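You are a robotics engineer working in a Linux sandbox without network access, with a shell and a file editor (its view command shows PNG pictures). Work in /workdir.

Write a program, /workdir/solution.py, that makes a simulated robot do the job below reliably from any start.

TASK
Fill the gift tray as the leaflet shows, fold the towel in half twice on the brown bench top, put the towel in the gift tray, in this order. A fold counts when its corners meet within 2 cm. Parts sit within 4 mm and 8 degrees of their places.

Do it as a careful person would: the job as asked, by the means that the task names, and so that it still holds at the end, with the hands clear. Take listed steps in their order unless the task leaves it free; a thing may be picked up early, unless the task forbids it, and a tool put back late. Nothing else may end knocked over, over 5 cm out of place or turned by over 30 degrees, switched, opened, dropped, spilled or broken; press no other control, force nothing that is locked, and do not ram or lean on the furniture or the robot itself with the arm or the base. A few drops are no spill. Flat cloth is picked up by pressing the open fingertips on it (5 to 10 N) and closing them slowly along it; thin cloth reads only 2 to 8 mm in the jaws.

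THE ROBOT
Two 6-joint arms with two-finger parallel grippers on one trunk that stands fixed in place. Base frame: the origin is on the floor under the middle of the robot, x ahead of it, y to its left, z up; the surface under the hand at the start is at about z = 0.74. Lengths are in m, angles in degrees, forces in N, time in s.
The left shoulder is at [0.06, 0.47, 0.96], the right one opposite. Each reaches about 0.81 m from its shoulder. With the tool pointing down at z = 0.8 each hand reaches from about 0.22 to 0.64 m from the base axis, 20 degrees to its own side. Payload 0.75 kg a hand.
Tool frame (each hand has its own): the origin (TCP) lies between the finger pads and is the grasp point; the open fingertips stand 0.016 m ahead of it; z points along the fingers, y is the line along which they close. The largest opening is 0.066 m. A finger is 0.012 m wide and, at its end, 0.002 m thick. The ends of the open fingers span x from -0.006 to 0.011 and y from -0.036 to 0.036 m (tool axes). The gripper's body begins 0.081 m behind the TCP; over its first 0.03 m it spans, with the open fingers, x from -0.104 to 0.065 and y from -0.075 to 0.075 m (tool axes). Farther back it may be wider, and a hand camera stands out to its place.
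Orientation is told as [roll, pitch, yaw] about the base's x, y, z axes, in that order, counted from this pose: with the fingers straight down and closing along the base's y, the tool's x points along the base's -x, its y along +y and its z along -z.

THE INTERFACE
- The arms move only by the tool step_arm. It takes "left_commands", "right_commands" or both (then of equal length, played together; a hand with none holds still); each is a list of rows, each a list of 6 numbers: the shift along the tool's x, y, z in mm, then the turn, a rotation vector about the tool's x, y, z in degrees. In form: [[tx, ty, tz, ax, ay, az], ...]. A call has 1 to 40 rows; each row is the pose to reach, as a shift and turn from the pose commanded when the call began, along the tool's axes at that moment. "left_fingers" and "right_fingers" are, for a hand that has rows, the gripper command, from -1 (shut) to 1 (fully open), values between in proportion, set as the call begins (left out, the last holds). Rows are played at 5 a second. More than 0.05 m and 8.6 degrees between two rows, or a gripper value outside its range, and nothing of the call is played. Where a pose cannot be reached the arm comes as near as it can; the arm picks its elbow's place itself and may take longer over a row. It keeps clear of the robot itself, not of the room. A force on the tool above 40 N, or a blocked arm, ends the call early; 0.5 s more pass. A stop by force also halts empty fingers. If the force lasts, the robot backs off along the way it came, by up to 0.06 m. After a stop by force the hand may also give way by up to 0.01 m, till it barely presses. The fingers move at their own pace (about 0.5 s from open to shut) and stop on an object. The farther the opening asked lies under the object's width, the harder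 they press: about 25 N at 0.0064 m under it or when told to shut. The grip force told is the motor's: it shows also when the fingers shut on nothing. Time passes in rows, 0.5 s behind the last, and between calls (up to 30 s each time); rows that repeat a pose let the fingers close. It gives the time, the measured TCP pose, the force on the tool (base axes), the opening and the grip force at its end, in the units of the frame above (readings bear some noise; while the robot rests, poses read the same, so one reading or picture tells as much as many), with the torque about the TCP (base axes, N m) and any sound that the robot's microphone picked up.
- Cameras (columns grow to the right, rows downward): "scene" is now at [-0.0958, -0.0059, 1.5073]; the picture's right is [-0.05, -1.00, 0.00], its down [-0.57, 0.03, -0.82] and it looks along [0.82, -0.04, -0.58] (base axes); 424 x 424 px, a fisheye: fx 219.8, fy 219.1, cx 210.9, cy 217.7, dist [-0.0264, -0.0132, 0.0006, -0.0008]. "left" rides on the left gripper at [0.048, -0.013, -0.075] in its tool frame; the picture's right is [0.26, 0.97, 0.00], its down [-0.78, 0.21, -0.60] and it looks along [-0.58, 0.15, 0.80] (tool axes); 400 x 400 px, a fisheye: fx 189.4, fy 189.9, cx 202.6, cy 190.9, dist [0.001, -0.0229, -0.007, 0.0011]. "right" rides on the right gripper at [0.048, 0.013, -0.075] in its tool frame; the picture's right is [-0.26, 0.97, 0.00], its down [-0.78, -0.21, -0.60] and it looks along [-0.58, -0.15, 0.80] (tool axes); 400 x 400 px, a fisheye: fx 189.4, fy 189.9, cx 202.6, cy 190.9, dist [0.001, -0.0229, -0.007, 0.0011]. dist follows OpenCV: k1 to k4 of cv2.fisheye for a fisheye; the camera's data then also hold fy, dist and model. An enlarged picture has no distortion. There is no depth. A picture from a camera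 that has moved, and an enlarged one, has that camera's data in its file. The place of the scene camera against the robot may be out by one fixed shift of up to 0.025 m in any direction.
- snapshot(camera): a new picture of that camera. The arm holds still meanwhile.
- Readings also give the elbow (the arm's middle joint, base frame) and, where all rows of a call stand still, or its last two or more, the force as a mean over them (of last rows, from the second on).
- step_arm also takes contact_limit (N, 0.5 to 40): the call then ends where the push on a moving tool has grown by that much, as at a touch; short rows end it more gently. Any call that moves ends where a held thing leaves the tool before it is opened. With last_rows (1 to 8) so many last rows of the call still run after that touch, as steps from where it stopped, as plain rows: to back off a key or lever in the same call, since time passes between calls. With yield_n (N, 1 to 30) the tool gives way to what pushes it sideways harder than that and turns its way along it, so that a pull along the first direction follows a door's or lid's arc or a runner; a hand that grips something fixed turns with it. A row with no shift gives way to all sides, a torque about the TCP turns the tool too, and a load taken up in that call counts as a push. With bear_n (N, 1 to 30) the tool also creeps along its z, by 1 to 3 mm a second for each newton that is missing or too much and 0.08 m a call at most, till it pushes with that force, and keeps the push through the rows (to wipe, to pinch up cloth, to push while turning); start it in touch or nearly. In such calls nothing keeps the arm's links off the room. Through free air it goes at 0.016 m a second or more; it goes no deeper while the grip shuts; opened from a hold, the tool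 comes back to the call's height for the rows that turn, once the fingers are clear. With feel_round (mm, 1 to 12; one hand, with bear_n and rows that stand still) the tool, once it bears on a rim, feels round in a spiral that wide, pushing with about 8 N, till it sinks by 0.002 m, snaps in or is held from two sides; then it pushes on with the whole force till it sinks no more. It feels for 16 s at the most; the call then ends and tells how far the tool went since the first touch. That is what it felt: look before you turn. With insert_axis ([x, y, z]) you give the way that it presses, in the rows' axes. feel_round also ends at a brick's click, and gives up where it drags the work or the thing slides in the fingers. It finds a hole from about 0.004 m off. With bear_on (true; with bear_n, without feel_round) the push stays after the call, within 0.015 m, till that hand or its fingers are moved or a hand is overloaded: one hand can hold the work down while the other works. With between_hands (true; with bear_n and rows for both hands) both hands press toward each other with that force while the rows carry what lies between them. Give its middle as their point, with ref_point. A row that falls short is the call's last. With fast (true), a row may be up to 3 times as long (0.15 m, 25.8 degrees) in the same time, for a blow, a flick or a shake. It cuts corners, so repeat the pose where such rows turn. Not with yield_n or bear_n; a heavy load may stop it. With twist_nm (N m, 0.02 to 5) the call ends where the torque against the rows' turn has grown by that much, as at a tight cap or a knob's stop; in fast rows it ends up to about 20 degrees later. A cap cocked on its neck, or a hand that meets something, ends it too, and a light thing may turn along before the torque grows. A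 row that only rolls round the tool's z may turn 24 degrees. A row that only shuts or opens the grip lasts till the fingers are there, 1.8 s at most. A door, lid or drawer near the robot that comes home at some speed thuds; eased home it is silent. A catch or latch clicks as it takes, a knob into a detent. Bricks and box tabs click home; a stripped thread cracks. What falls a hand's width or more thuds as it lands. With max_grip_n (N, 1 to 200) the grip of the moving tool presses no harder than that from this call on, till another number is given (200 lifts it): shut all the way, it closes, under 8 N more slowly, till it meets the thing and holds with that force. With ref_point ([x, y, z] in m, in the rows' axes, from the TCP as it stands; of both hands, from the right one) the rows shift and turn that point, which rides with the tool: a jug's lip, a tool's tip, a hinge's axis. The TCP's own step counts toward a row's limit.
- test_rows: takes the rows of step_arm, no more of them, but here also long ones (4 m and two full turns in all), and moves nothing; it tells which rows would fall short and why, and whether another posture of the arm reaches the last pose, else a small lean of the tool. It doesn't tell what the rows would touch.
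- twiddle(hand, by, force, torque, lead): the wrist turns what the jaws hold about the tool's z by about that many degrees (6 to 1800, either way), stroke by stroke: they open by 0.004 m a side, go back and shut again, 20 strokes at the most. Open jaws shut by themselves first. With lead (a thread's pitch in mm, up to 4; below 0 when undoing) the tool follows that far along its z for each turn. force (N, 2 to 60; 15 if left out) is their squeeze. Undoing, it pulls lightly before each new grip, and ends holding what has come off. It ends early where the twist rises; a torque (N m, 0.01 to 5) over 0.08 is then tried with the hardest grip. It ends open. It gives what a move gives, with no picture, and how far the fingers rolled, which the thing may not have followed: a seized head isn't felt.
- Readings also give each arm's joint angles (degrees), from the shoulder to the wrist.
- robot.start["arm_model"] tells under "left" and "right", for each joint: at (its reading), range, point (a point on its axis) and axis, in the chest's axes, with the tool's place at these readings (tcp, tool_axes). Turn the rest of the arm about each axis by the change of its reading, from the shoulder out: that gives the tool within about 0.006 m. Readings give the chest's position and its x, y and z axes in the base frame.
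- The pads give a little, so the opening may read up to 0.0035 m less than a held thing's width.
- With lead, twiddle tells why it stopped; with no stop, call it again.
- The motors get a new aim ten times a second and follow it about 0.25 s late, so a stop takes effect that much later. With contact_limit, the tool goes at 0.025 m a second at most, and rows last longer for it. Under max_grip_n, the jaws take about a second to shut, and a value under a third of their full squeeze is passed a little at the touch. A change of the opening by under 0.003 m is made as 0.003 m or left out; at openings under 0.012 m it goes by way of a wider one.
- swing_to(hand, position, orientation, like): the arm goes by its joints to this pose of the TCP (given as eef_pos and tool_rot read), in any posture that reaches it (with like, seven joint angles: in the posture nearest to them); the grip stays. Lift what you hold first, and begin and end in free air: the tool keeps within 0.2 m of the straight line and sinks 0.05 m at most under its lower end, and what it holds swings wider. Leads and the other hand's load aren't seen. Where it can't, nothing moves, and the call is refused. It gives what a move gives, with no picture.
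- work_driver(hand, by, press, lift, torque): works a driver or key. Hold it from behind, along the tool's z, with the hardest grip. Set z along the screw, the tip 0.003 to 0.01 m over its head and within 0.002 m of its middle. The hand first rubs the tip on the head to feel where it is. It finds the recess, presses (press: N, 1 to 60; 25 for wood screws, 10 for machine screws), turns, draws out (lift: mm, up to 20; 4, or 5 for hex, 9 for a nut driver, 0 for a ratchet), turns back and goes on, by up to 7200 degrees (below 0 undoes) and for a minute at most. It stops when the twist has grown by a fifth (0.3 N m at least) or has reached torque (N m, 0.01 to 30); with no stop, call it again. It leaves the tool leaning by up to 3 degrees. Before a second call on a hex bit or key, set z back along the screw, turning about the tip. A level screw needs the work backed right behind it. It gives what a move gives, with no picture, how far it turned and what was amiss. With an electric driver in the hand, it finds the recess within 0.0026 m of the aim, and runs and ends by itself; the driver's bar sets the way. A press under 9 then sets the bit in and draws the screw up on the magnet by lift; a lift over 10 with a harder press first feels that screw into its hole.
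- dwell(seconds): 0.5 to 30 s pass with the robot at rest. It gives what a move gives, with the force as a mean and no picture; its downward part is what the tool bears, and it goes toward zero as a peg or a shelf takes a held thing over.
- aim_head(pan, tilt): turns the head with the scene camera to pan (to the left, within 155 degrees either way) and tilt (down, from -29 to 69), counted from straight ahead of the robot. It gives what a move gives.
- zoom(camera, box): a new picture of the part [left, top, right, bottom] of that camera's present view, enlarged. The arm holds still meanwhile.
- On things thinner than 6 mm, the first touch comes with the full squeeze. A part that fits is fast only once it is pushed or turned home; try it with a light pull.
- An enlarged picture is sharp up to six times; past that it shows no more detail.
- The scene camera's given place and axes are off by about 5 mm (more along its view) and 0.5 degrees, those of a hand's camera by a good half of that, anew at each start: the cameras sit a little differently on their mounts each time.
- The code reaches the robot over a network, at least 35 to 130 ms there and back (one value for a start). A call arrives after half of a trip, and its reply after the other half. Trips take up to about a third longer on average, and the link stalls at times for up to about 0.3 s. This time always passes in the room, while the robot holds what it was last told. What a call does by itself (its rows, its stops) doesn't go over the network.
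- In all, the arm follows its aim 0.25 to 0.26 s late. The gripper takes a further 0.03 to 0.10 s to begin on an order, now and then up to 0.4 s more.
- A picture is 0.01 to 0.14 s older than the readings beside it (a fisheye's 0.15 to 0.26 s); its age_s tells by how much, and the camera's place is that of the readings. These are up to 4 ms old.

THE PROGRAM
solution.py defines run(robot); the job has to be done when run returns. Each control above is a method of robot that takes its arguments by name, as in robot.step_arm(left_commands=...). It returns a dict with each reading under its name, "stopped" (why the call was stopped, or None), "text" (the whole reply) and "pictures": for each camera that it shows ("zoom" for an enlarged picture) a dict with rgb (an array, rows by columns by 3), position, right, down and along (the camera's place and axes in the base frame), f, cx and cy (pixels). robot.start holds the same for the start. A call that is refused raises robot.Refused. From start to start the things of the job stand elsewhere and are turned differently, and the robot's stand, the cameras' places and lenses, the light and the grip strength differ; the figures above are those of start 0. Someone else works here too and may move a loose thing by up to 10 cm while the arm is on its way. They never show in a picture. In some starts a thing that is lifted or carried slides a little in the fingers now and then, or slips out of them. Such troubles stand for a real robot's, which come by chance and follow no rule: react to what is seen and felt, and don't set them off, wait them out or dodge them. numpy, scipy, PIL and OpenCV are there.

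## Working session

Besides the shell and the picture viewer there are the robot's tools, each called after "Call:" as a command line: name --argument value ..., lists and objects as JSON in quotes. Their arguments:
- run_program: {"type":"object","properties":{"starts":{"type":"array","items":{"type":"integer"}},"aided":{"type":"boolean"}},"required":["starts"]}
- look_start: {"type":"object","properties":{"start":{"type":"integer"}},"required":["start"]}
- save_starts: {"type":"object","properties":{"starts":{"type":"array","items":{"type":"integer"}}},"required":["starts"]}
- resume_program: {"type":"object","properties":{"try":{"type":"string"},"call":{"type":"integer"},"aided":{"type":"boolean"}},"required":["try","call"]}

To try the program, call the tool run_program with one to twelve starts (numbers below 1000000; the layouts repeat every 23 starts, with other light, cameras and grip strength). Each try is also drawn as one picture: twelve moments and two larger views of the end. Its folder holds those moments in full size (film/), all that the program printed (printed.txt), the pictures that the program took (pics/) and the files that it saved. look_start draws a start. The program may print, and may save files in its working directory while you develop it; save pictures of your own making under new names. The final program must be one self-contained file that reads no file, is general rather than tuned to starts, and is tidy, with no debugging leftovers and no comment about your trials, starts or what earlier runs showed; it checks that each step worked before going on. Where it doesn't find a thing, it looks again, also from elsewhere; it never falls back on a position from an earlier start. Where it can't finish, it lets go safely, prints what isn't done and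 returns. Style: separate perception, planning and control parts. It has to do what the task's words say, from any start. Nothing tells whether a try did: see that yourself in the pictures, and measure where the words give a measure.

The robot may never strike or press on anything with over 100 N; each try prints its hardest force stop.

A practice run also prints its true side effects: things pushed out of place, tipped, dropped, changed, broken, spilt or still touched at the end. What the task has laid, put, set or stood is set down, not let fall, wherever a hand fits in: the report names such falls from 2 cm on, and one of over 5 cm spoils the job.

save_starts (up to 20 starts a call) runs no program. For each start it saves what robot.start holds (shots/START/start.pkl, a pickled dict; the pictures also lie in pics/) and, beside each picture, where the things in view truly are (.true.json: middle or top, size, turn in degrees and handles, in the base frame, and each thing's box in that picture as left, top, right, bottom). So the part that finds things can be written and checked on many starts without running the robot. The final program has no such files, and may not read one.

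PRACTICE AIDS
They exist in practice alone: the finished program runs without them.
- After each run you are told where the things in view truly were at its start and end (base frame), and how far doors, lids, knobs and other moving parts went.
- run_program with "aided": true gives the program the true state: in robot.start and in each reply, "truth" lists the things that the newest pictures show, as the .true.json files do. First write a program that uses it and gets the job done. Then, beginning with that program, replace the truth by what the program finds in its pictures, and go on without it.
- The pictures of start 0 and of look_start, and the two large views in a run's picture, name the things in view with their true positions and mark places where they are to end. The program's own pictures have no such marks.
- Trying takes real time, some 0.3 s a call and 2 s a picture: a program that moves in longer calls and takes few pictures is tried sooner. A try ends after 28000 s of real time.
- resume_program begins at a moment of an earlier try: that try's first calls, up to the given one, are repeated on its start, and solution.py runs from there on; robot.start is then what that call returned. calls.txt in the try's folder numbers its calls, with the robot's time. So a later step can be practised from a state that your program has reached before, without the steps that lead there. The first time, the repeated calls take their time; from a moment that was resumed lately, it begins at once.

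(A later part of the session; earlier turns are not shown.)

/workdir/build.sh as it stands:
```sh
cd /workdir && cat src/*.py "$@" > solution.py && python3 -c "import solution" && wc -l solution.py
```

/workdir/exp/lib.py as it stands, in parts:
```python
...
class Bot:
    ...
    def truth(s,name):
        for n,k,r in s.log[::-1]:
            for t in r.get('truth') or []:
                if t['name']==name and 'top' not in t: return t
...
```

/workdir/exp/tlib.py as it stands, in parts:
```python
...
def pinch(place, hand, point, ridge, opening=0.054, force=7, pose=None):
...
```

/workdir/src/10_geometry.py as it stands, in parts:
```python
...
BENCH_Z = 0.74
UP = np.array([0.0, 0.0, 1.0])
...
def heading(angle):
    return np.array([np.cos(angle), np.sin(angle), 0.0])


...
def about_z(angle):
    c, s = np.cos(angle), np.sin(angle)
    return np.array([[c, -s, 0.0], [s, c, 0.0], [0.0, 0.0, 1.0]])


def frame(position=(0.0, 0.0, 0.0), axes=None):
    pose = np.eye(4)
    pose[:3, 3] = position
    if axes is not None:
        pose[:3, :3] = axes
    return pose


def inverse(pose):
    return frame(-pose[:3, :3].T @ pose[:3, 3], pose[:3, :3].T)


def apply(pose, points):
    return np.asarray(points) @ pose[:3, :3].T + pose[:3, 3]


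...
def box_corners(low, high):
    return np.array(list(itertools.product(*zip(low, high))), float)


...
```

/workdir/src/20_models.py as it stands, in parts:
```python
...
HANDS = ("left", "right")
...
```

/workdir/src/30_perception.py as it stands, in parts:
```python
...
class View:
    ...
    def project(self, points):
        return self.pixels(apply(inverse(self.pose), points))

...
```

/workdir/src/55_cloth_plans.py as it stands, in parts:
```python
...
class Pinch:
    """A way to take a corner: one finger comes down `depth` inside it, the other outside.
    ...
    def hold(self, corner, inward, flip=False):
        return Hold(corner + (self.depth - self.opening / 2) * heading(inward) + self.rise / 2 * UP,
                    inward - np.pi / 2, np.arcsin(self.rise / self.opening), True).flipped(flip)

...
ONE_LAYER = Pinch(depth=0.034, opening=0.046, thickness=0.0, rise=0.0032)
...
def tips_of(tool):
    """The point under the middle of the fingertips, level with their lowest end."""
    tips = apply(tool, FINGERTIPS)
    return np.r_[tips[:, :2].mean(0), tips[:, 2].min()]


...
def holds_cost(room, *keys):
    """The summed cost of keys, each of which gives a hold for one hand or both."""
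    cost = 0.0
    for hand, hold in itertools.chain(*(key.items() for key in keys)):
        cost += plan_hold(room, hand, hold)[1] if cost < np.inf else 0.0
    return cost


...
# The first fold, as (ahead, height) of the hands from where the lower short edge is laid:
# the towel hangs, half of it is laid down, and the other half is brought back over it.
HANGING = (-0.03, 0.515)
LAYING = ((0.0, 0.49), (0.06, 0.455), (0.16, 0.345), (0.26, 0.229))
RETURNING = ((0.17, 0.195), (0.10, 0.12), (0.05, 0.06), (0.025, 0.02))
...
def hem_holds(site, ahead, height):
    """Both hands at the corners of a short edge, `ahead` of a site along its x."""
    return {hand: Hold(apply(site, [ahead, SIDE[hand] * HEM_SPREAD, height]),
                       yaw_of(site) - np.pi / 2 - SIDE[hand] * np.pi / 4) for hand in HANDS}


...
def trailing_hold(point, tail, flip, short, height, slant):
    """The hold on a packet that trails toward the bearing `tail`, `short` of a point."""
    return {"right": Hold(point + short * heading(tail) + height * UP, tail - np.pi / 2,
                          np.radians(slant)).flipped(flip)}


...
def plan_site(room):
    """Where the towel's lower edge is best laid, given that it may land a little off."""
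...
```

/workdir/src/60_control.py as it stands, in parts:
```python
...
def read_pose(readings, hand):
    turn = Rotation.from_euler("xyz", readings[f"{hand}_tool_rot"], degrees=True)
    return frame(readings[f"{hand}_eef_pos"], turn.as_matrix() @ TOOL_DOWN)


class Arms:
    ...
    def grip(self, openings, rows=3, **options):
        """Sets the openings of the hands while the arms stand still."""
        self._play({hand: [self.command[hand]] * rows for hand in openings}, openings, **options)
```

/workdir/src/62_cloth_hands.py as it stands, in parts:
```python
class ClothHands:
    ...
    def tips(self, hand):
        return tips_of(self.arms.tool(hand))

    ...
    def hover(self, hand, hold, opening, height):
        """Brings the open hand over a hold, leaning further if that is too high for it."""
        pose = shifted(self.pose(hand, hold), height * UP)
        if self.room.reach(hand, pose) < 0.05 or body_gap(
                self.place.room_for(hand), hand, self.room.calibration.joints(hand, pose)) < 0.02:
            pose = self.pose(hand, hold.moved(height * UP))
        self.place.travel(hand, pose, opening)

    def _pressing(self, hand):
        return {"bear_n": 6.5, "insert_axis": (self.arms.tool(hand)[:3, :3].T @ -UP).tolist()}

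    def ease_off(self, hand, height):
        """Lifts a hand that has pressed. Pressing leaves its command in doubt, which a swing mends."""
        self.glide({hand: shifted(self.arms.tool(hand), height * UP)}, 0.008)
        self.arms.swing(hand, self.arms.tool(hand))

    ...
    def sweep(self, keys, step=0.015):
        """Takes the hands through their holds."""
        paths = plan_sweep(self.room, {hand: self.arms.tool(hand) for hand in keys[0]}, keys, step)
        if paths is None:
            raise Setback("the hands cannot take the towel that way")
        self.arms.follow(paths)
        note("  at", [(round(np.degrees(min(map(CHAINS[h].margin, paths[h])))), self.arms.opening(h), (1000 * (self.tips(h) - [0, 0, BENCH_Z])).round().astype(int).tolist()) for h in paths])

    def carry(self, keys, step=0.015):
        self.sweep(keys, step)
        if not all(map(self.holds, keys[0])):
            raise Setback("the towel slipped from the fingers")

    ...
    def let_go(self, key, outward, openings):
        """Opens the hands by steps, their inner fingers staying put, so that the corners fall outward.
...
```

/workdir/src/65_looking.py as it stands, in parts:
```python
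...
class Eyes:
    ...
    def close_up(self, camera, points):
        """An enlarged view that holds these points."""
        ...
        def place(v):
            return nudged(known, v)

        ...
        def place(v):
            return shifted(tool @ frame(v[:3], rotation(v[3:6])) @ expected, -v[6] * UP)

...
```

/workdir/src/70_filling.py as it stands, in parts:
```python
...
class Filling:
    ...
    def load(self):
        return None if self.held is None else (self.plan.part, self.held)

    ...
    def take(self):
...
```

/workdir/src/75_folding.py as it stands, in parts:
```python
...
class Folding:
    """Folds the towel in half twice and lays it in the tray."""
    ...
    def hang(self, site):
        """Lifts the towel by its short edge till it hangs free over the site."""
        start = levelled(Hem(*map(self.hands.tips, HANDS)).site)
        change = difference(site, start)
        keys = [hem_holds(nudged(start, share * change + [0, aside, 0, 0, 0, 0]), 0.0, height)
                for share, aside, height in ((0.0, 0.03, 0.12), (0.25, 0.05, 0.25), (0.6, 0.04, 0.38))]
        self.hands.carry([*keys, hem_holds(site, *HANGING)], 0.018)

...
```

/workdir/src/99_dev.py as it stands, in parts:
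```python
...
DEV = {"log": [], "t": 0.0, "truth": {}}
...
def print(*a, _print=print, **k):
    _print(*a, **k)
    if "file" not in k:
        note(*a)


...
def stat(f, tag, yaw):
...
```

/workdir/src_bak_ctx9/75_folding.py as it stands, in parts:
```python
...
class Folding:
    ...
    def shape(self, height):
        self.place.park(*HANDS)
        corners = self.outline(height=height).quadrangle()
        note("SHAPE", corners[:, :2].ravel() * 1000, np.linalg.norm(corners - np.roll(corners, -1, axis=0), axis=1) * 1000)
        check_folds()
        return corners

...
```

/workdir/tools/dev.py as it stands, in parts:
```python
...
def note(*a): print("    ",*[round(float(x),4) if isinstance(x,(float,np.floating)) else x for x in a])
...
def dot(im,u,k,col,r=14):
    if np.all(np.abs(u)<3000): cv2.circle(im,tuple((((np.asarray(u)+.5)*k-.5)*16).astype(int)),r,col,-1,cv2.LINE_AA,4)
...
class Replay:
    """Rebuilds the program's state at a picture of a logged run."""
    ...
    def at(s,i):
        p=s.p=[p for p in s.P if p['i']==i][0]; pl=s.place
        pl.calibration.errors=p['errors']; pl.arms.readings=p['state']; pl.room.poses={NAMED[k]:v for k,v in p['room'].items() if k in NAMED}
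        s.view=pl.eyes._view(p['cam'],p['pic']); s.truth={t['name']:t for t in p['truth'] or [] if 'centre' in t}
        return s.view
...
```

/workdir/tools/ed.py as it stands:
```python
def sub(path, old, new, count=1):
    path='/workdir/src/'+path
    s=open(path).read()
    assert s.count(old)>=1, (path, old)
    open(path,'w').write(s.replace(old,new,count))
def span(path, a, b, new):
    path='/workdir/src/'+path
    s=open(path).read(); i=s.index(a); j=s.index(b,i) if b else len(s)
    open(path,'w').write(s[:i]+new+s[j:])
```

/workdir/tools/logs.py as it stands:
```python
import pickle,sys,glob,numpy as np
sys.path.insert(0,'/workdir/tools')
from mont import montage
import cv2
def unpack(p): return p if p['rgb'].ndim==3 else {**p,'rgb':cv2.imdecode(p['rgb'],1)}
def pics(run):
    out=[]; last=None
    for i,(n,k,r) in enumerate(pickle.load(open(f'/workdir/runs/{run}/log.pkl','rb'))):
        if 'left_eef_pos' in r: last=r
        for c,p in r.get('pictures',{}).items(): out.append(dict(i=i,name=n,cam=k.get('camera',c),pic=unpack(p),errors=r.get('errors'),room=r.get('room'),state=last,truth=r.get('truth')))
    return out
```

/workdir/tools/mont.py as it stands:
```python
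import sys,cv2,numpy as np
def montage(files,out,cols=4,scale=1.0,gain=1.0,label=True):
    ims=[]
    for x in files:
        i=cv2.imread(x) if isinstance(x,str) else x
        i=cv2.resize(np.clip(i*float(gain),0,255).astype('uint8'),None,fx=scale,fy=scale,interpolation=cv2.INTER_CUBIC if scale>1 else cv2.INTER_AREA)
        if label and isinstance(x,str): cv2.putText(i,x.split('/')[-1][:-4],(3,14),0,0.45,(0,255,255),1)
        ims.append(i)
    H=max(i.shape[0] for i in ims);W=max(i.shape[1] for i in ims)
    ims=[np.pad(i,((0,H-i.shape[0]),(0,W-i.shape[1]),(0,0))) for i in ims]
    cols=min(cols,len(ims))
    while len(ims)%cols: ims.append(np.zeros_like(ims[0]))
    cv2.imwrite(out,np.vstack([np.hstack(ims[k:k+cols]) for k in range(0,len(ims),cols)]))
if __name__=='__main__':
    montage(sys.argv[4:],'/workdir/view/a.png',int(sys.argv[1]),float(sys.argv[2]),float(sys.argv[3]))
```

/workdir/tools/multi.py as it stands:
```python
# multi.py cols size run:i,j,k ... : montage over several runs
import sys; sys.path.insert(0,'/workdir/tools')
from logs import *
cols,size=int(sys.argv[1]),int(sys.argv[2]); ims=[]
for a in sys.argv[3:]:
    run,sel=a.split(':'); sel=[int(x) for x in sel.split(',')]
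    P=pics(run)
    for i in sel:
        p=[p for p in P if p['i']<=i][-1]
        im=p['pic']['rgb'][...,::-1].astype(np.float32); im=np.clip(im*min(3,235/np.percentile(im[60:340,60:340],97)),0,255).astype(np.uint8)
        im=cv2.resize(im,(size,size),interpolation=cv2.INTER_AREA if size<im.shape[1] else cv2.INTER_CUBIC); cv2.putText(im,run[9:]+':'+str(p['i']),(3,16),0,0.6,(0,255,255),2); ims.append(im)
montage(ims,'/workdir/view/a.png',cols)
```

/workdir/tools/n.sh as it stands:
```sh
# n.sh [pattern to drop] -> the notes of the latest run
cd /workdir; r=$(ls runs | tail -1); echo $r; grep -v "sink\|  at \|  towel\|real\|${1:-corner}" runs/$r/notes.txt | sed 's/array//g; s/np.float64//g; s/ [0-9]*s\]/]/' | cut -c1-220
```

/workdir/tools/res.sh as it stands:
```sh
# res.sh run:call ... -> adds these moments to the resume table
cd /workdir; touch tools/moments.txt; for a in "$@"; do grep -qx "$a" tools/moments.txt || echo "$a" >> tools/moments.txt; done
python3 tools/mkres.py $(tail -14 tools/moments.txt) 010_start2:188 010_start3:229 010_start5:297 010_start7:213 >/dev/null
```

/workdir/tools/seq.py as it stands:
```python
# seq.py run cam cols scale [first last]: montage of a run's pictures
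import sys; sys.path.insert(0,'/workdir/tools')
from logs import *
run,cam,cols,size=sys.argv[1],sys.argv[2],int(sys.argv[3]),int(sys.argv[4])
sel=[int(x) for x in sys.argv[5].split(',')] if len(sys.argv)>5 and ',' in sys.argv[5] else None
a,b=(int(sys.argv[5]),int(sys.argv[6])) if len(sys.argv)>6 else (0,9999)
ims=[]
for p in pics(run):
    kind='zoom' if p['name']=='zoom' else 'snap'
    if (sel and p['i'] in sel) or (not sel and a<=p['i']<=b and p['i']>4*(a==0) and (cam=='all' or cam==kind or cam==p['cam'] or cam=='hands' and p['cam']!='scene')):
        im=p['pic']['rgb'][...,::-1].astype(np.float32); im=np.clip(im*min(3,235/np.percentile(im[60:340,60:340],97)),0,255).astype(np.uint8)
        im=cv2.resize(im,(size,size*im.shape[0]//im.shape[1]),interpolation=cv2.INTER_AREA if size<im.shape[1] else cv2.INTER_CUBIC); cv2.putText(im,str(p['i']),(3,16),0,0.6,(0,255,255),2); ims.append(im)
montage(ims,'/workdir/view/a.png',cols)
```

```bash
cd /workdir && sh tools/res.sh 078_start20:218 && python3 - <<'EOF'
exec(open('tools/ed.py').read())
sub('55_cloth_plans.py','''# the towel hangs, half of it is laid down, and the other half is brought back over it.
HANGING = (-0.03, 0.515)
LAYING = ((0.0, 0.49), (0.06, 0.455), (0.16, 0.345), (0.26, 0.229))''','''# the towel hangs, that edge is dragged till it trails, half of the towel is laid down, and
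# the other half is brought back over it.
HANGING = (-0.09, 0.505)
LAYING = ((-0.07, 0.465), (0.0, 0.458), (0.07, 0.45), (0.16, 0.345), (0.26, 0.229))''')
EOF
cat > exp/a3.py <<'EOF'

def experiment(place):
    f = Folding(place); H = f.hands
    site = plan_site(f.room)
    H.take("right", ONE_LAYER.hold(np.array([0.4949, -0.0535, BENCH_Z]), np.radians(125)), ONE_LAYER)
    aim = site @ frame([-0.03, -0.015, 0.0])
    def show(tag):
        f.eyes.close_up("scene", box_corners((0.15, -0.15, 0.74), (0.6, 0.3, 0.9)))
        c = np.array(DEV["truth"]["towel"]["own_corners"])
        note(tag, (apply(inverse(aim), c) * 1000).round().astype(int).tolist(), [(apply(inverse(aim), H.tips(h)) * 1000).round().astype(int).tolist() for h in HANDS])
    f.hang(aim)
    show("hang")
    for key in LAYING:
        H.carry([hem_holds(aim, *key)])
        show(key)
    for back in (0.0, 0.04, 0.07):
        aim = site @ frame([-0.03 + back, -0.015, 0.0])
        H.carry([hem_holds(aim, *key) for key in ((0.16, 0.345), (0.06, 0.46), HANGING)])
        H.carry([hem_holds(aim, *key) for key in LAYING])
        show(("again", back))
EOF
sh build.sh exp/a3.py; cat > /tmp/a.py <<'EOF'
exec(open('/workdir/tools/dev.py').read())
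R=Replay('078_start20'); R.at(218); room=R.place.room
for x in (0.326,0.343):
  for y in (0.04,0.08):
    aim=frame([x,y,.74],about_z(0.2))@frame([-0.03,-0.015,0])
    print([round(holds_cost(room,hem_holds(aim,*k)),2) for k in (HANGING,*LAYING)])
EOF
python3 /tmp/a.py
```

```text
2994 solution.py
[np.float64(0.08), np.float64(0.05), np.float64(0.05), np.float64(0.08), np.float64(0.05), np.float64(0.08)]
[np.float64(0.09), np.float64(0.05), np.float64(0.07), np.float64(0.1), np.float64(0.08), np.float64(0.11)]
[np.float64(0.08), np.float64(0.05), np.float64(0.05), np.float64(0.09), np.float64(0.06), np.float64(0.1)]
[np.float64(0.09), np.float64(0.05), np.float64(0.07), np.float64(0.11), np.float64(0.09), np.float64(0.13)]
```

Call:
resume_program --try "078_start20" --call 218 --aided true

```text
start 20: the program ran to its end; ended at 535 s after 36 calls; force stops 0; side effects: hair towel is still touched; picture: runs/079_start20/film.png
truly, at the start (base frame, m): gift tray middle [0.485, -0.315, 0.76], turned 26.0 degrees; hair mask jar middle [0.472, 0.07, 0.765], turned 142.0 degrees; shampoo bar box middle [0.437, -0.03, 0.775], turned 24.0 degrees; hair oil bottle middle [0.506, 0.001, 0.785], turned 87.0 degrees; hair tie box middle [0.548, 0.073, 0.78], turned 179.0 degrees; hair mist bottle middle [0.575, -0.073, 0.789], turned -70.0 degrees; conditioner bottle middle [0.342, -0.053, 0.799], turned -50.0 degrees; towel middle [0.514, 0.318, 0.758], its own corners [[0.397, 0.395, 0.743], [0.52, 0.338, 0.743], [0.685, 0.253, 0.743], [0.453, 0.162, 0.743]], 37% lying open; brown bench top top [0.655, 0.07, 0.74], turned -90.0 degrees; gift tray top [0.514, -0.3, 0.744], turned 26.0 degrees
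truly, at the end (base frame, m): gift tray middle [0.486, -0.314, 0.76], turned 26.0 degrees; hair mask jar middle [0.461, -0.462, 0.769], turned -178.0 degrees; shampoo bar box middle [0.436, -0.41, 0.779], turned 26.0 degrees; hair oil bottle middle [0.414, -0.368, 0.789], turned -21.0 degrees; hair tie box middle [0.394, -0.326, 0.784], turned 27.0 degrees; hair mist bottle middle [0.374, -0.285, 0.793], turned -118.0 degrees; conditioner bottle middle [0.353, -0.238, 0.803], turned -23.0 degrees; towel middle [0.575, 0.097, 0.807], its own corners [[0.376, 0.21, 0.743], [0.4, -0.044, 0.743], [0.663, -0.019, 0.97], [0.618, 0.194, 0.975]], 55% lying open; brown bench top top [0.655, 0.07, 0.74], turned -90.0 degrees; gift tray top [0.516, -0.299, 0.744], turned 26.0 degrees; gift set leaflet middle [0.862, -0.208, 0.873], turned -96.0 degrees
```

```bash
cd /workdir && sh tools/n.sh "sink|towel| at "; python3 tools/seq.py 079_start20 zoom 5 320 0 99
```

```text
079_start20
[8]   pressed right 0.495 [ 0.5  1.  -0.4] tilt 24.3099 reach 16.9175
[9]   pinched right 0.0023
[14] hang [[-53, 148, 43], [-103, -99, 29], [-89, -107, 507], [-87, 113, 508]] [[-90, 111, 504], [-91, -109, 507]]
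[16] (-0.07, 0.465) [[-36, 156, 3], [-79, -93, -15], [-68, -107, 463], [-68, 110, 467]] [[-70, 109, 463], [-69, -109, 463]]
[18] (0.0, 0.458) [[-6, 163, -3], [-59, -86, -18], [1, -108, 458], [2, 111, 459]] [[0, 109, 456], [-1, -109, 458]]
[20] (0.07, 0.45) [[54, 177, 3], [10, -73, 3], [71, -106, 447], [72, 111, 453]] [[71, 110, 449], [69, -109, 447]]
[22] (0.16, 0.345) [[55, 177, 3], [12, -72, 3], [161, -107, 344], [162, 111, 349]] [[160, 110, 344], [159, -109, 345]]
[24] (0.26, 0.229) [[55, 177, 3], [12, -73, 3], [263, -108, 232], [261, 109, 234]] [[260, 108, 229], [261, -110, 231]]
[28] ('again', 0.0) [[25, 176, 3], [-8, -76, 3], [263, -108, 230], [262, 108, 235]] [[261, 107, 230], [261, -110, 229]]
[32] ('again', 0.04) [[27, 176, 3], [-4, -77, 3], [262, -107, 231], [263, 108, 233]] [[263, 108, 229], [260, -109, 230]]
[36] ('again', 0.07) [[27, 174, 3], [-2, -79, 3], [261, -109, 230], [261, 108, 235]] [[261, 107, 231], [259, -110, 228]]
```

View /workdir/view/a.png

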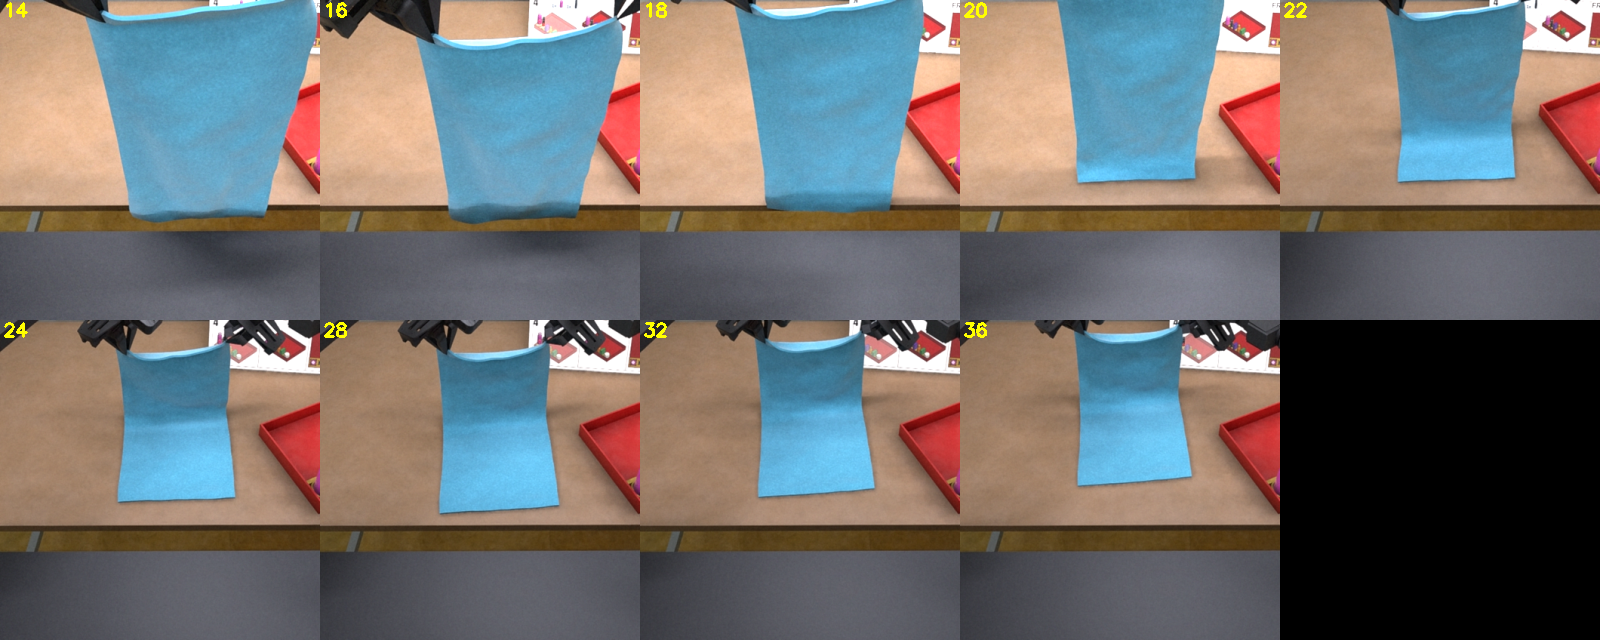

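```bash
cd /workdir && for s in 14 16 15 11 10; do grep -E -A7 "\] entry" runs/078_start$s/notes.txt | grep -vE "towel|sink" | cut -c1-130;  grep -E "pressed" runs/078_start$s/notes.txt | tail -1; done; cat > /tmp/a.py <<'EOF'
exec(open('/workdir/tools/dev.py').read())
ims=[]
for s,ii in ((14,(268,279)),(16,(294,305)),(15,(269,280)),(11,(343,354))):
    R=Replay(f'078_start{s}')
    i=max(p['i'] for p in R.P if p['cam']=='right' and p['i']<ii[1]); v=R.at(i); c=np.array(R.truth['towel']['own_corners']); u=v.project(c); m=u.mean(0).astype(int)
    im=show(v,5.0,150)
    for p in u: dot(im,p,5.0,(0,0,255),50)
    x,y=np.clip(m*5-200,0,1600); ims.append(im[y:y+400,x:x+400])
    v=R.at(ii[1]); c=np.array(R.truth['towel']['own_corners']); u=v.project(c); m=u.mean(0).astype(int); im=show(v,2.5,150)
    for p in u: dot(im,p,2.5,(0,0,255),50)
    x,y=np.clip((m*2.5).astype(int)-200,0,im.shape[0]-400); ims.append(im[y:y+400,x:x+400])
cv2.imwrite('/workdir/view/a.png',np.vstack([np.hstack(ims[0::2]),np.hstack(ims[1::2])]))
EOF
python3 /tmp/a.py
```

```text
[266 574s] entry [ 549.2 -454.2] 128.2168 False
[268 583s] corner stack right [525.9 -82.8] [531.5 -82.9]
[272 591s]   pressed right -1.5111 [-2.1 -1.4 -0.9] tilt 21.4169 reach 16.1155
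[276 603s]   pinched right 0.0084
[272 591s]   pressed right -1.5111 [-2.1 -1.4 -0.9] tilt 21.4169 reach 16.1155
[291 591s] entry [ 568.3 -312.1] -148.9391 True
[294 603s] corner stack right [530.3 -87.7] [527.5 -88.8]
[298 611s]   pressed right 1.8751 [-1.1 -1.8 -1.1] tilt 19.0027 reach 16.6861
[302 620s]   pinched right 0.0096
[298 611s]   pressed right 1.8751 [-1.1 -1.8 -1.1] tilt 19.0027 reach 16.6861
[266 547s] entry [ 523.  -307.7] -163.7899 True
[269 559s] corner stack right [533.5 -60.5] [530.3 -59.4]
[273 567s]   pressed right 2.1858 [-1.3 -2.1 -1.1] tilt 23.9582 reach 12.1975
[277 576s]   pinched right 0.0084
[273 567s]   pressed right 2.1858 [-1.3 -2.1 -1.1] tilt 23.9582 reach 12.1975
[340 717s] entry [ 508.3 -358.6] 125.2134 False
[343 727s] corner stack right [511.3 -36.4] [521.4 -36.9]
[347 736s]   pressed right -0.4432 [-0.5 -0.4  2.2] tilt 26.5902 reach 11.8426
[351 744s]   pinched right 0.0084
[347 736s]   pressed right -0.4432 [-0.5 -0.4  2.2] tilt 26.5902 reach 11.8426
[290 623s] entry [ 495.3 -263.5] -80.7116 True
[293 633s] corner stack right [513.1 -55.5] [512.8 -52.5]
[297 641s]   pressed right 0.5104 [-1.  -0.4 -1.3] tilt 21.4169 reach 14.8081
[301 650s]   pinched right 0.0104
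[297 641s]   pressed right 0.5104 [-1.  -0.4 -1.3] tilt 21.4169 reach 14.8081
```

View /workdir/view/a.png

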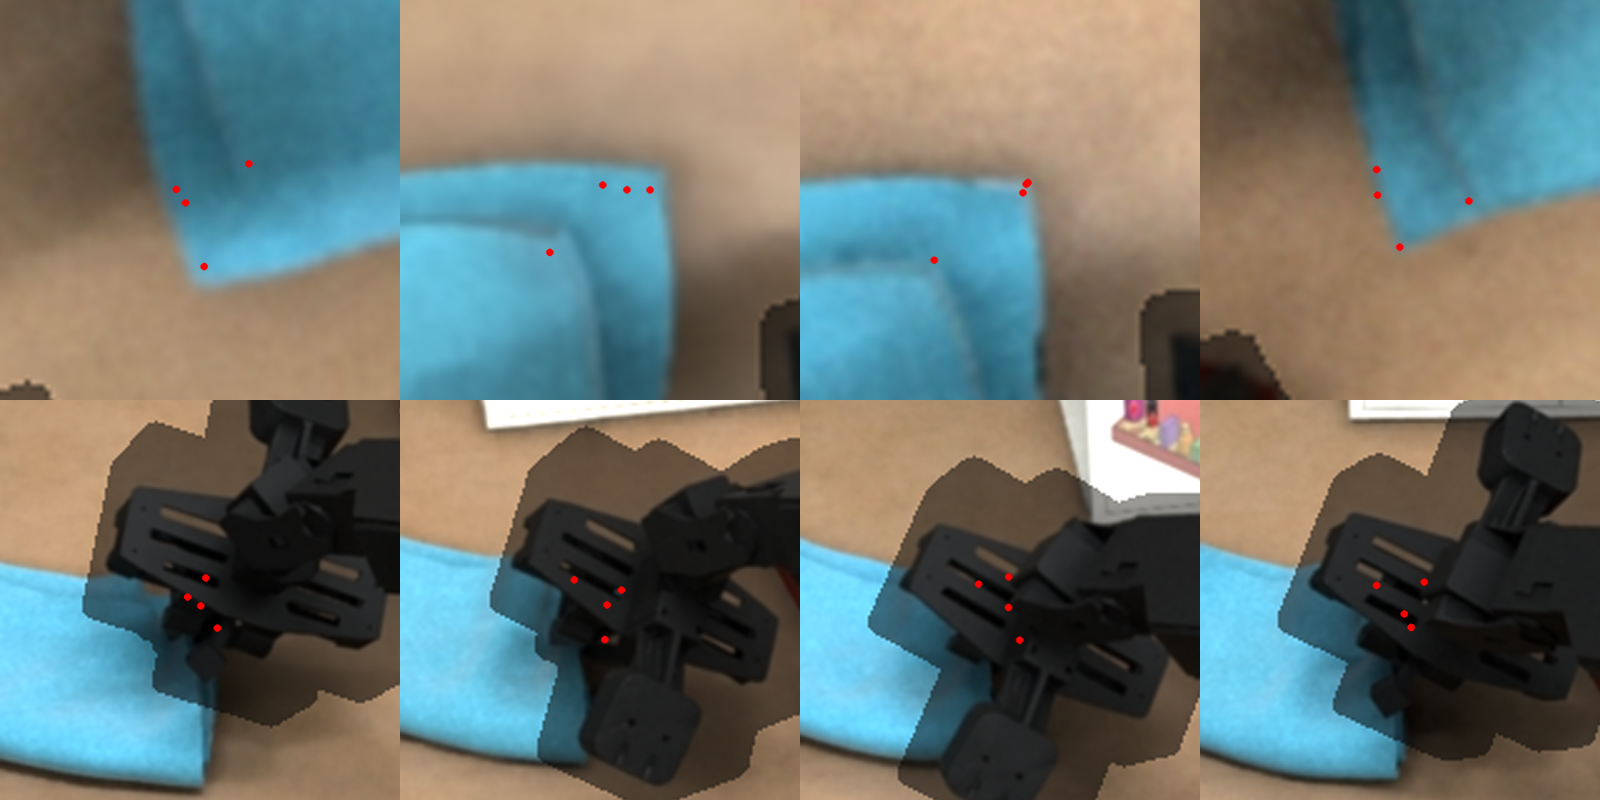

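```bash
cd /workdir && cat > /tmp/a.py <<'EOF'
exec(open('/workdir/tools/dev.py').read())
for run,a,b in (('078_start14',272,285),('078_start16',298,313),('078_start15',273,288),('078_start11',347,361),('078_start10',297,312),('076_start4',64,78)):
    L=pickle.load(open(f'/workdir/runs/{run}/log.pkl','rb')); print(run, end=' ')
    for i in range(a,b):
        n,k,r=L[i]
        if n=='step_arm': print(f"{1000*r['right_width']:.1f}@{1000*(tips_of(read_pose(r,'right'))[2]-.74):.0f}",end=' ')
        elif n=='zoom':
            t=[t for t in r['truth'] if t['name']=='towel']
            if t: c=np.array(t[0]['own_corners']); print('z',((c[:,2]-.74)*1000).round(),end=' ')
    print([ (r['right_grasp_force']) for n,k,r in L[b-2:b-1]])
EOF
python3 /tmp/a.py; python3 tools/multi.py 4 400 078_start15:286,288,295 078_start10:310 078_start16:311,313,320 078_start11:368
```

```text
078_start14 65.6@5 50.0@4 36.0@4 19.2@12 8.4@9 8.0@18 z [43.  3. 32. 42.] 7.6@381 7.6@392 7.6@262 z [270. 109. 270. 272.] 7.6@18 Traceback (most recent call last):
  File "/tmp/a.py", line 10, in <module>
    print([ (r['right_grasp_force']) for n,k,r in L[b-2:b-1]])
             ~^^^^^^^^^^^^^^^^^^^^^
KeyError: 'right_grasp_force'
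```

View /workdir/view/a.png

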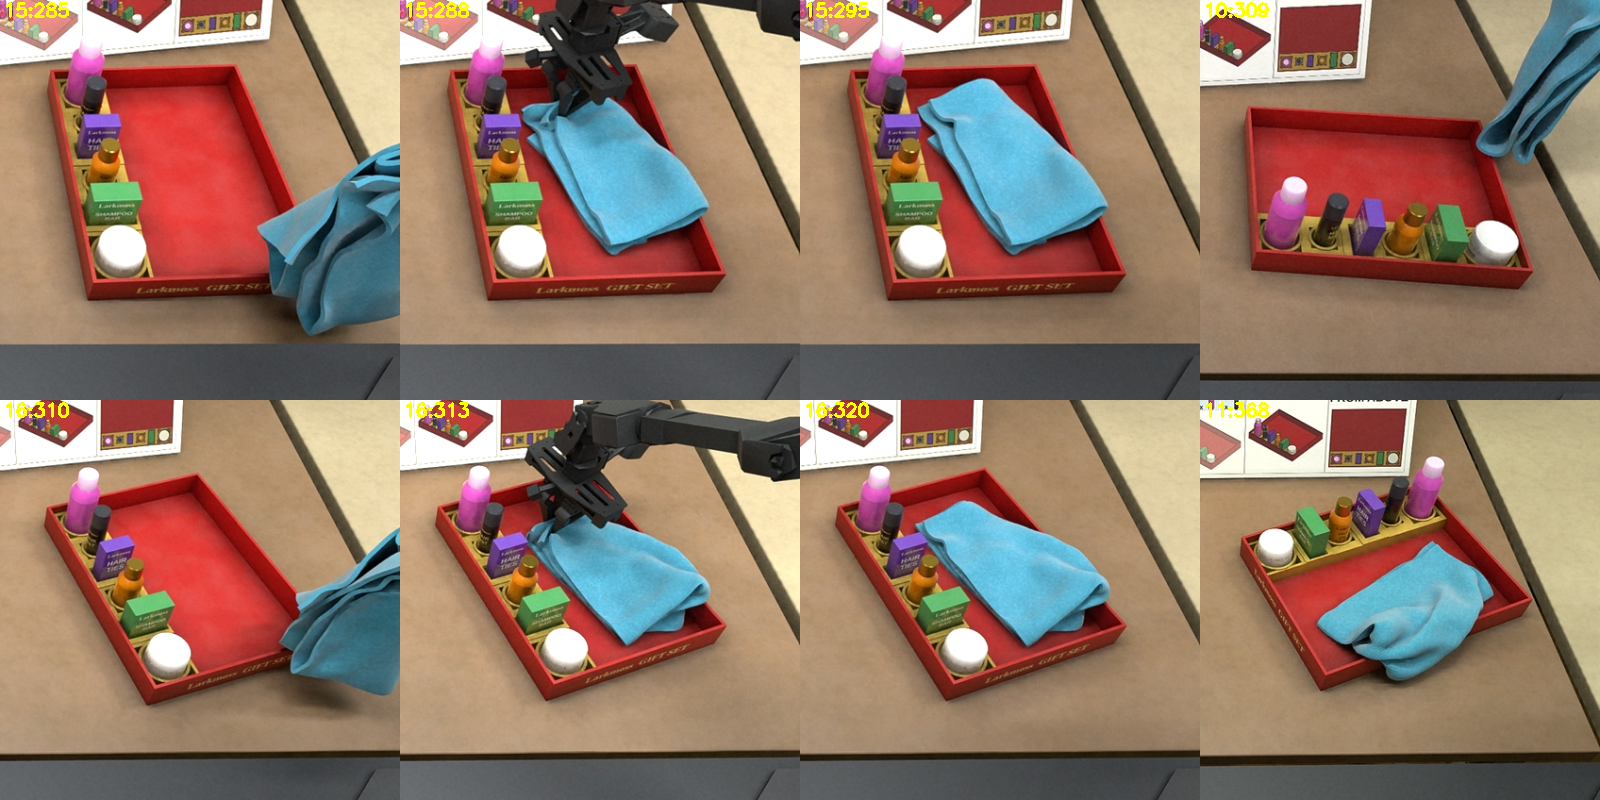

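```bash
cd /workdir && sed -i 's/^    print(\[ (r.*/    print()/' /tmp/a.py && python3 /tmp/a.py
```

```text
078_start14 65.6@5 50.0@4 36.0@4 19.2@12 8.4@9 8.0@18 z [43.  3. 32. 42.] 7.6@381 7.6@392 7.6@262 z [270. 109. 270. 272.] 7.6@18 
078_start16 66.0@4 50.6@2 35.6@5 21.8@5 9.6@7 9.0@13 z [42.  3. 22. 35.] 8.6@387 7.2@407 7.1@393 7.0@267 z [265. 159. 268. 278.] 7.1@16 7.1@17 
078_start15 66.0@5 50.2@5 35.7@6 21.4@7 8.4@6 8.1@12 z [44.  5. 29. 47.] 7.7@381 6.5@423 6.5@391 6.5@262 z [264. 184. 272. 278.] 6.5@21 6.5@19 
078_start11 65.9@9 50.1@8 36.3@10 21.6@12 8.4@14 8.3@23 z [45. 16. 26. 42.] 8.1@387 6.9@388 6.9@255 z [258. 128. 274. 275.] 6.9@20 6.9@18 
078_start10 66.1@6 50.4@5 34.4@7 21.6@8 10.4@11 9.5@18 z [42. 15. 34. 42.] 9.2@388 9.0@380 9.0@389 9.0@262 z [251. 260. 274. 271.] 9.0@24 9.0@21 
076_start4 66.0@8 50.4@7 34.3@7 20.7@6 9.7@9 9.2@16 z [48. 20. 35. 52.] 8.9@382 8.7@392 8.6@261 z [262. 268. 262. 272.] 8.8@22 8.8@22 
```

```bash
cd /workdir && cat > exp/a4.py <<'EOF'

def Cn():
    return (np.array(DEV["truth"]["towel"]["own_corners"]) - [0, 0, BENCH_Z])[DEV["order"]]

def trial(f, name, yaw, pin, angle, pinch, reopen=None, flip=False):
    H = f.hands
    c2 = Cn()[1] * [1, 1, 0] + BENCH_Z * UP
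    tail = yaw + np.radians(angle)
    start = c2 + about_z(yaw) @ [*pin, 0] - pinch.depth * heading(tail)
    hold = pinch.hold(start, tail, flip)
    H.hover("right", hold, pinch.opening, 0.06)
    note("=====", name)
    H.take("right", hold, pinch)
    at = H.tips("right") * [1, 1, 0] + BENCH_Z * UP
    key = lambda s, h, sl: trailing_hold(at, tail, flip, s, h, sl)
    H.sweep([key(0.01, 0.05, 20), key(0.035, 0.13, 0), key(0.035, 0.13, -25), key(0.035, 0.13, 0)])
    stat(f, "lifted", yaw)
    H.sweep([key(0.01, 0.05, 0), key(-0.005, 0.015, 0)])
    if reopen:
        for o in reopen:
            f.arms.grip({"right": o}, 4, **{**H._pressing("right"), "bear_n": 3})
        H.ease_off("right", 0.06)
    else:
        H.let_go(key(-0.005, 0.015, 5), {"right": tail + np.pi}, (0.022, 0.034))
    stat(f, "released", yaw)

def experiment(place):
    f = Folding(place)
    yaw = np.radians(70)
    stat(f, "packet", yaw)
    for v in VARIANTS:
        try:
            trial(f, v[0], yaw, *v[1:])
        except Setback as e:
            note("setback", e)
            f.arms.grip({"right": 0.04})
EOF
cat > exp/v.py <<'EOF'
VARIANTS = [
 ("diag 55", (0.044, 0.036), 39, Pinch(0.057, 0.066, 0.008, 0.0135, (0.05, 0.036, 0.022), 0.0105)),
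 ("top", (0.072, 0.046), 14, Pinch(0.066, 0.066, 0.012, 0.0), (0.025, 0.045, 0.064)),
 ("hem 56", (0.055, 0.044), 14, Pinch(0.057, 0.066, 0.008, 0.0135, (0.05, 0.036, 0.022), 0.0105)),
]
EOF
sh build.sh exp/a4.py exp/v.py
```

```text
3015 solution.py
```

Call:
resume_program --try "078_start14" --call 265 --aided true

```text
start 14: the program ran to its end; ended at 691 s after 58 calls; force stops 0; side effects: none; picture: runs/080_start14/film.png
truly, at the start (base frame, m): gift tray middle [0.463, -0.398, 0.76], turned 24.0 degrees; hair mask jar middle [0.307, 0.005, 0.765], turned 178.0 degrees; shampoo bar box middle [0.531, -0.09, 0.775], turned 143.0 degrees; hair oil bottle middle [0.371, -0.071, 0.785], turned 84.0 degrees; hair tie box middle [0.295, -0.141, 0.78], turned 119.0 degrees; hair mist bottle middle [0.603, -0.102, 0.789], turned -75.0 degrees; conditioner bottle middle [0.412, -0.147, 0.799], turned -168.0 degrees; towel middle [0.396, 0.221, 0.757], its own corners [[0.3, 0.32, 0.765], [0.404, 0.242, 0.743], [0.547, 0.107, 0.743], [0.299, 0.088, 0.743]], 36% lying open; brown bench top top [0.605, -0.03, 0.74], turned -90.0 degrees; gift tray top [0.493, -0.384, 0.744], turned 24.0 degrees; gift set leaflet middle [0.804, -0.4, 0.873], turned -89.0 degrees
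truly, at the end (base frame, m): gift tray middle [0.462, -0.398, 0.76], turned 24.0 degrees; hair mask jar middle [0.432, -0.545, 0.769], turned -173.0 degrees; shampoo bar box middle [0.409, -0.493, 0.779], turned 24.0 degrees; hair oil bottle middle [0.389, -0.45, 0.789], turned -42.0 degrees; hair tie box middle [0.369, -0.407, 0.784], turned 24.0 degrees; hair mist bottle middle [0.351, -0.365, 0.793], turned -141.0 degrees; conditioner bottle middle [0.329, -0.319, 0.803], turned -129.0 degrees; towel middle [0.483, -0.019, 0.758], its own corners [[0.534, -0.1, 0.768], [0.521, -0.118, 0.745], [0.545, -0.067, 0.743], [0.551, -0.071, 0.747]], 23% lying open; brown bench top top [0.605, -0.03, 0.74], turned -90.0 degrees; gift tray top [0.492, -0.384, 0.744], turned 24.0 degrees; gift set leaflet middle [0.804, -0.4, 0.873], turned -89.0 degrees
```

```bash
cd /workdir && cat > tools/s.sh <<'EOF'
# s.sh [run] : compact STAT notes
r=${1:-$(ls /workdir/runs | tail -1)}; echo $r
grep -E "${2:-STAT|====|pinched|etback|Traceback}" /workdir/runs/$r/notes.txt | sed -E 's/^\[([0-9]+) [0-9]+s\]/\1/; s/array//g; s/ +/ /g; s/, /,/g; s/\(\[[^]]*\]\),\(\[/[/; s/STAT //' | cut -c1-160
EOF
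sh tools/s.sh
```

```text
080_start14
5 packet 70 c2 [514,-75,3] c1 [11,15,23] c3 [1,0,9] c4 [2,-10,16] tips [] [0.032,0.0324] gaps [26,1,18,10,17,10]
6 ===== diag 55
14 pinched right 0.0096
18 lifted 70 c2 [490,9,124] c1 [3,0,159] c3 [-1,0,136] c4 [-1,-15,140] tips [[-1,3,123]] [0.032,0.0088] gaps [16,1,3,15,4,15]
23 released 70 c2 [530,-101,3] c1 [3,23,24] c3 [4,-3,8] c4 [-2,-2,12] tips [[47,44,102]] [0.032,0.0344] gaps [25,5,23,6,25,2]
24 ===== top
29 pinched right 0.0096
33 lifted 70 c2 [503,-130,3] c1 [106,16,112] c3 [114,-11,95] c4 [104,-5,87] tips [[114,31,123]] [0.032,0.008] gaps [21,114,107,11,28,104]
40 released 70 c2 [508,-131,3] c1 [57,13,67] c3 [94,-10,3] c4 [85,-7,4] tips [[75,23,68]] [0.032,0.0644] gaps [35,95,58,10,44,85]
41 ===== hem 56
49 pinched right 0.0092
53 lifted 70 c2 [520,-47,131] c1 [20,-12,150] c3 [21,-26,71] c4 [17,-18,79] tips [[5,31,129]] [0.032,0.0084] gaps [7,34,23,9,15,25]
58 released 70 c2 [521,-118,5] c1 [21,-6,28] c3 [56,-5,3] c4 [54,-12,7] tips [[19,41,104]] [0.032,0.034] gaps [34,56,22,7,35,56]
```

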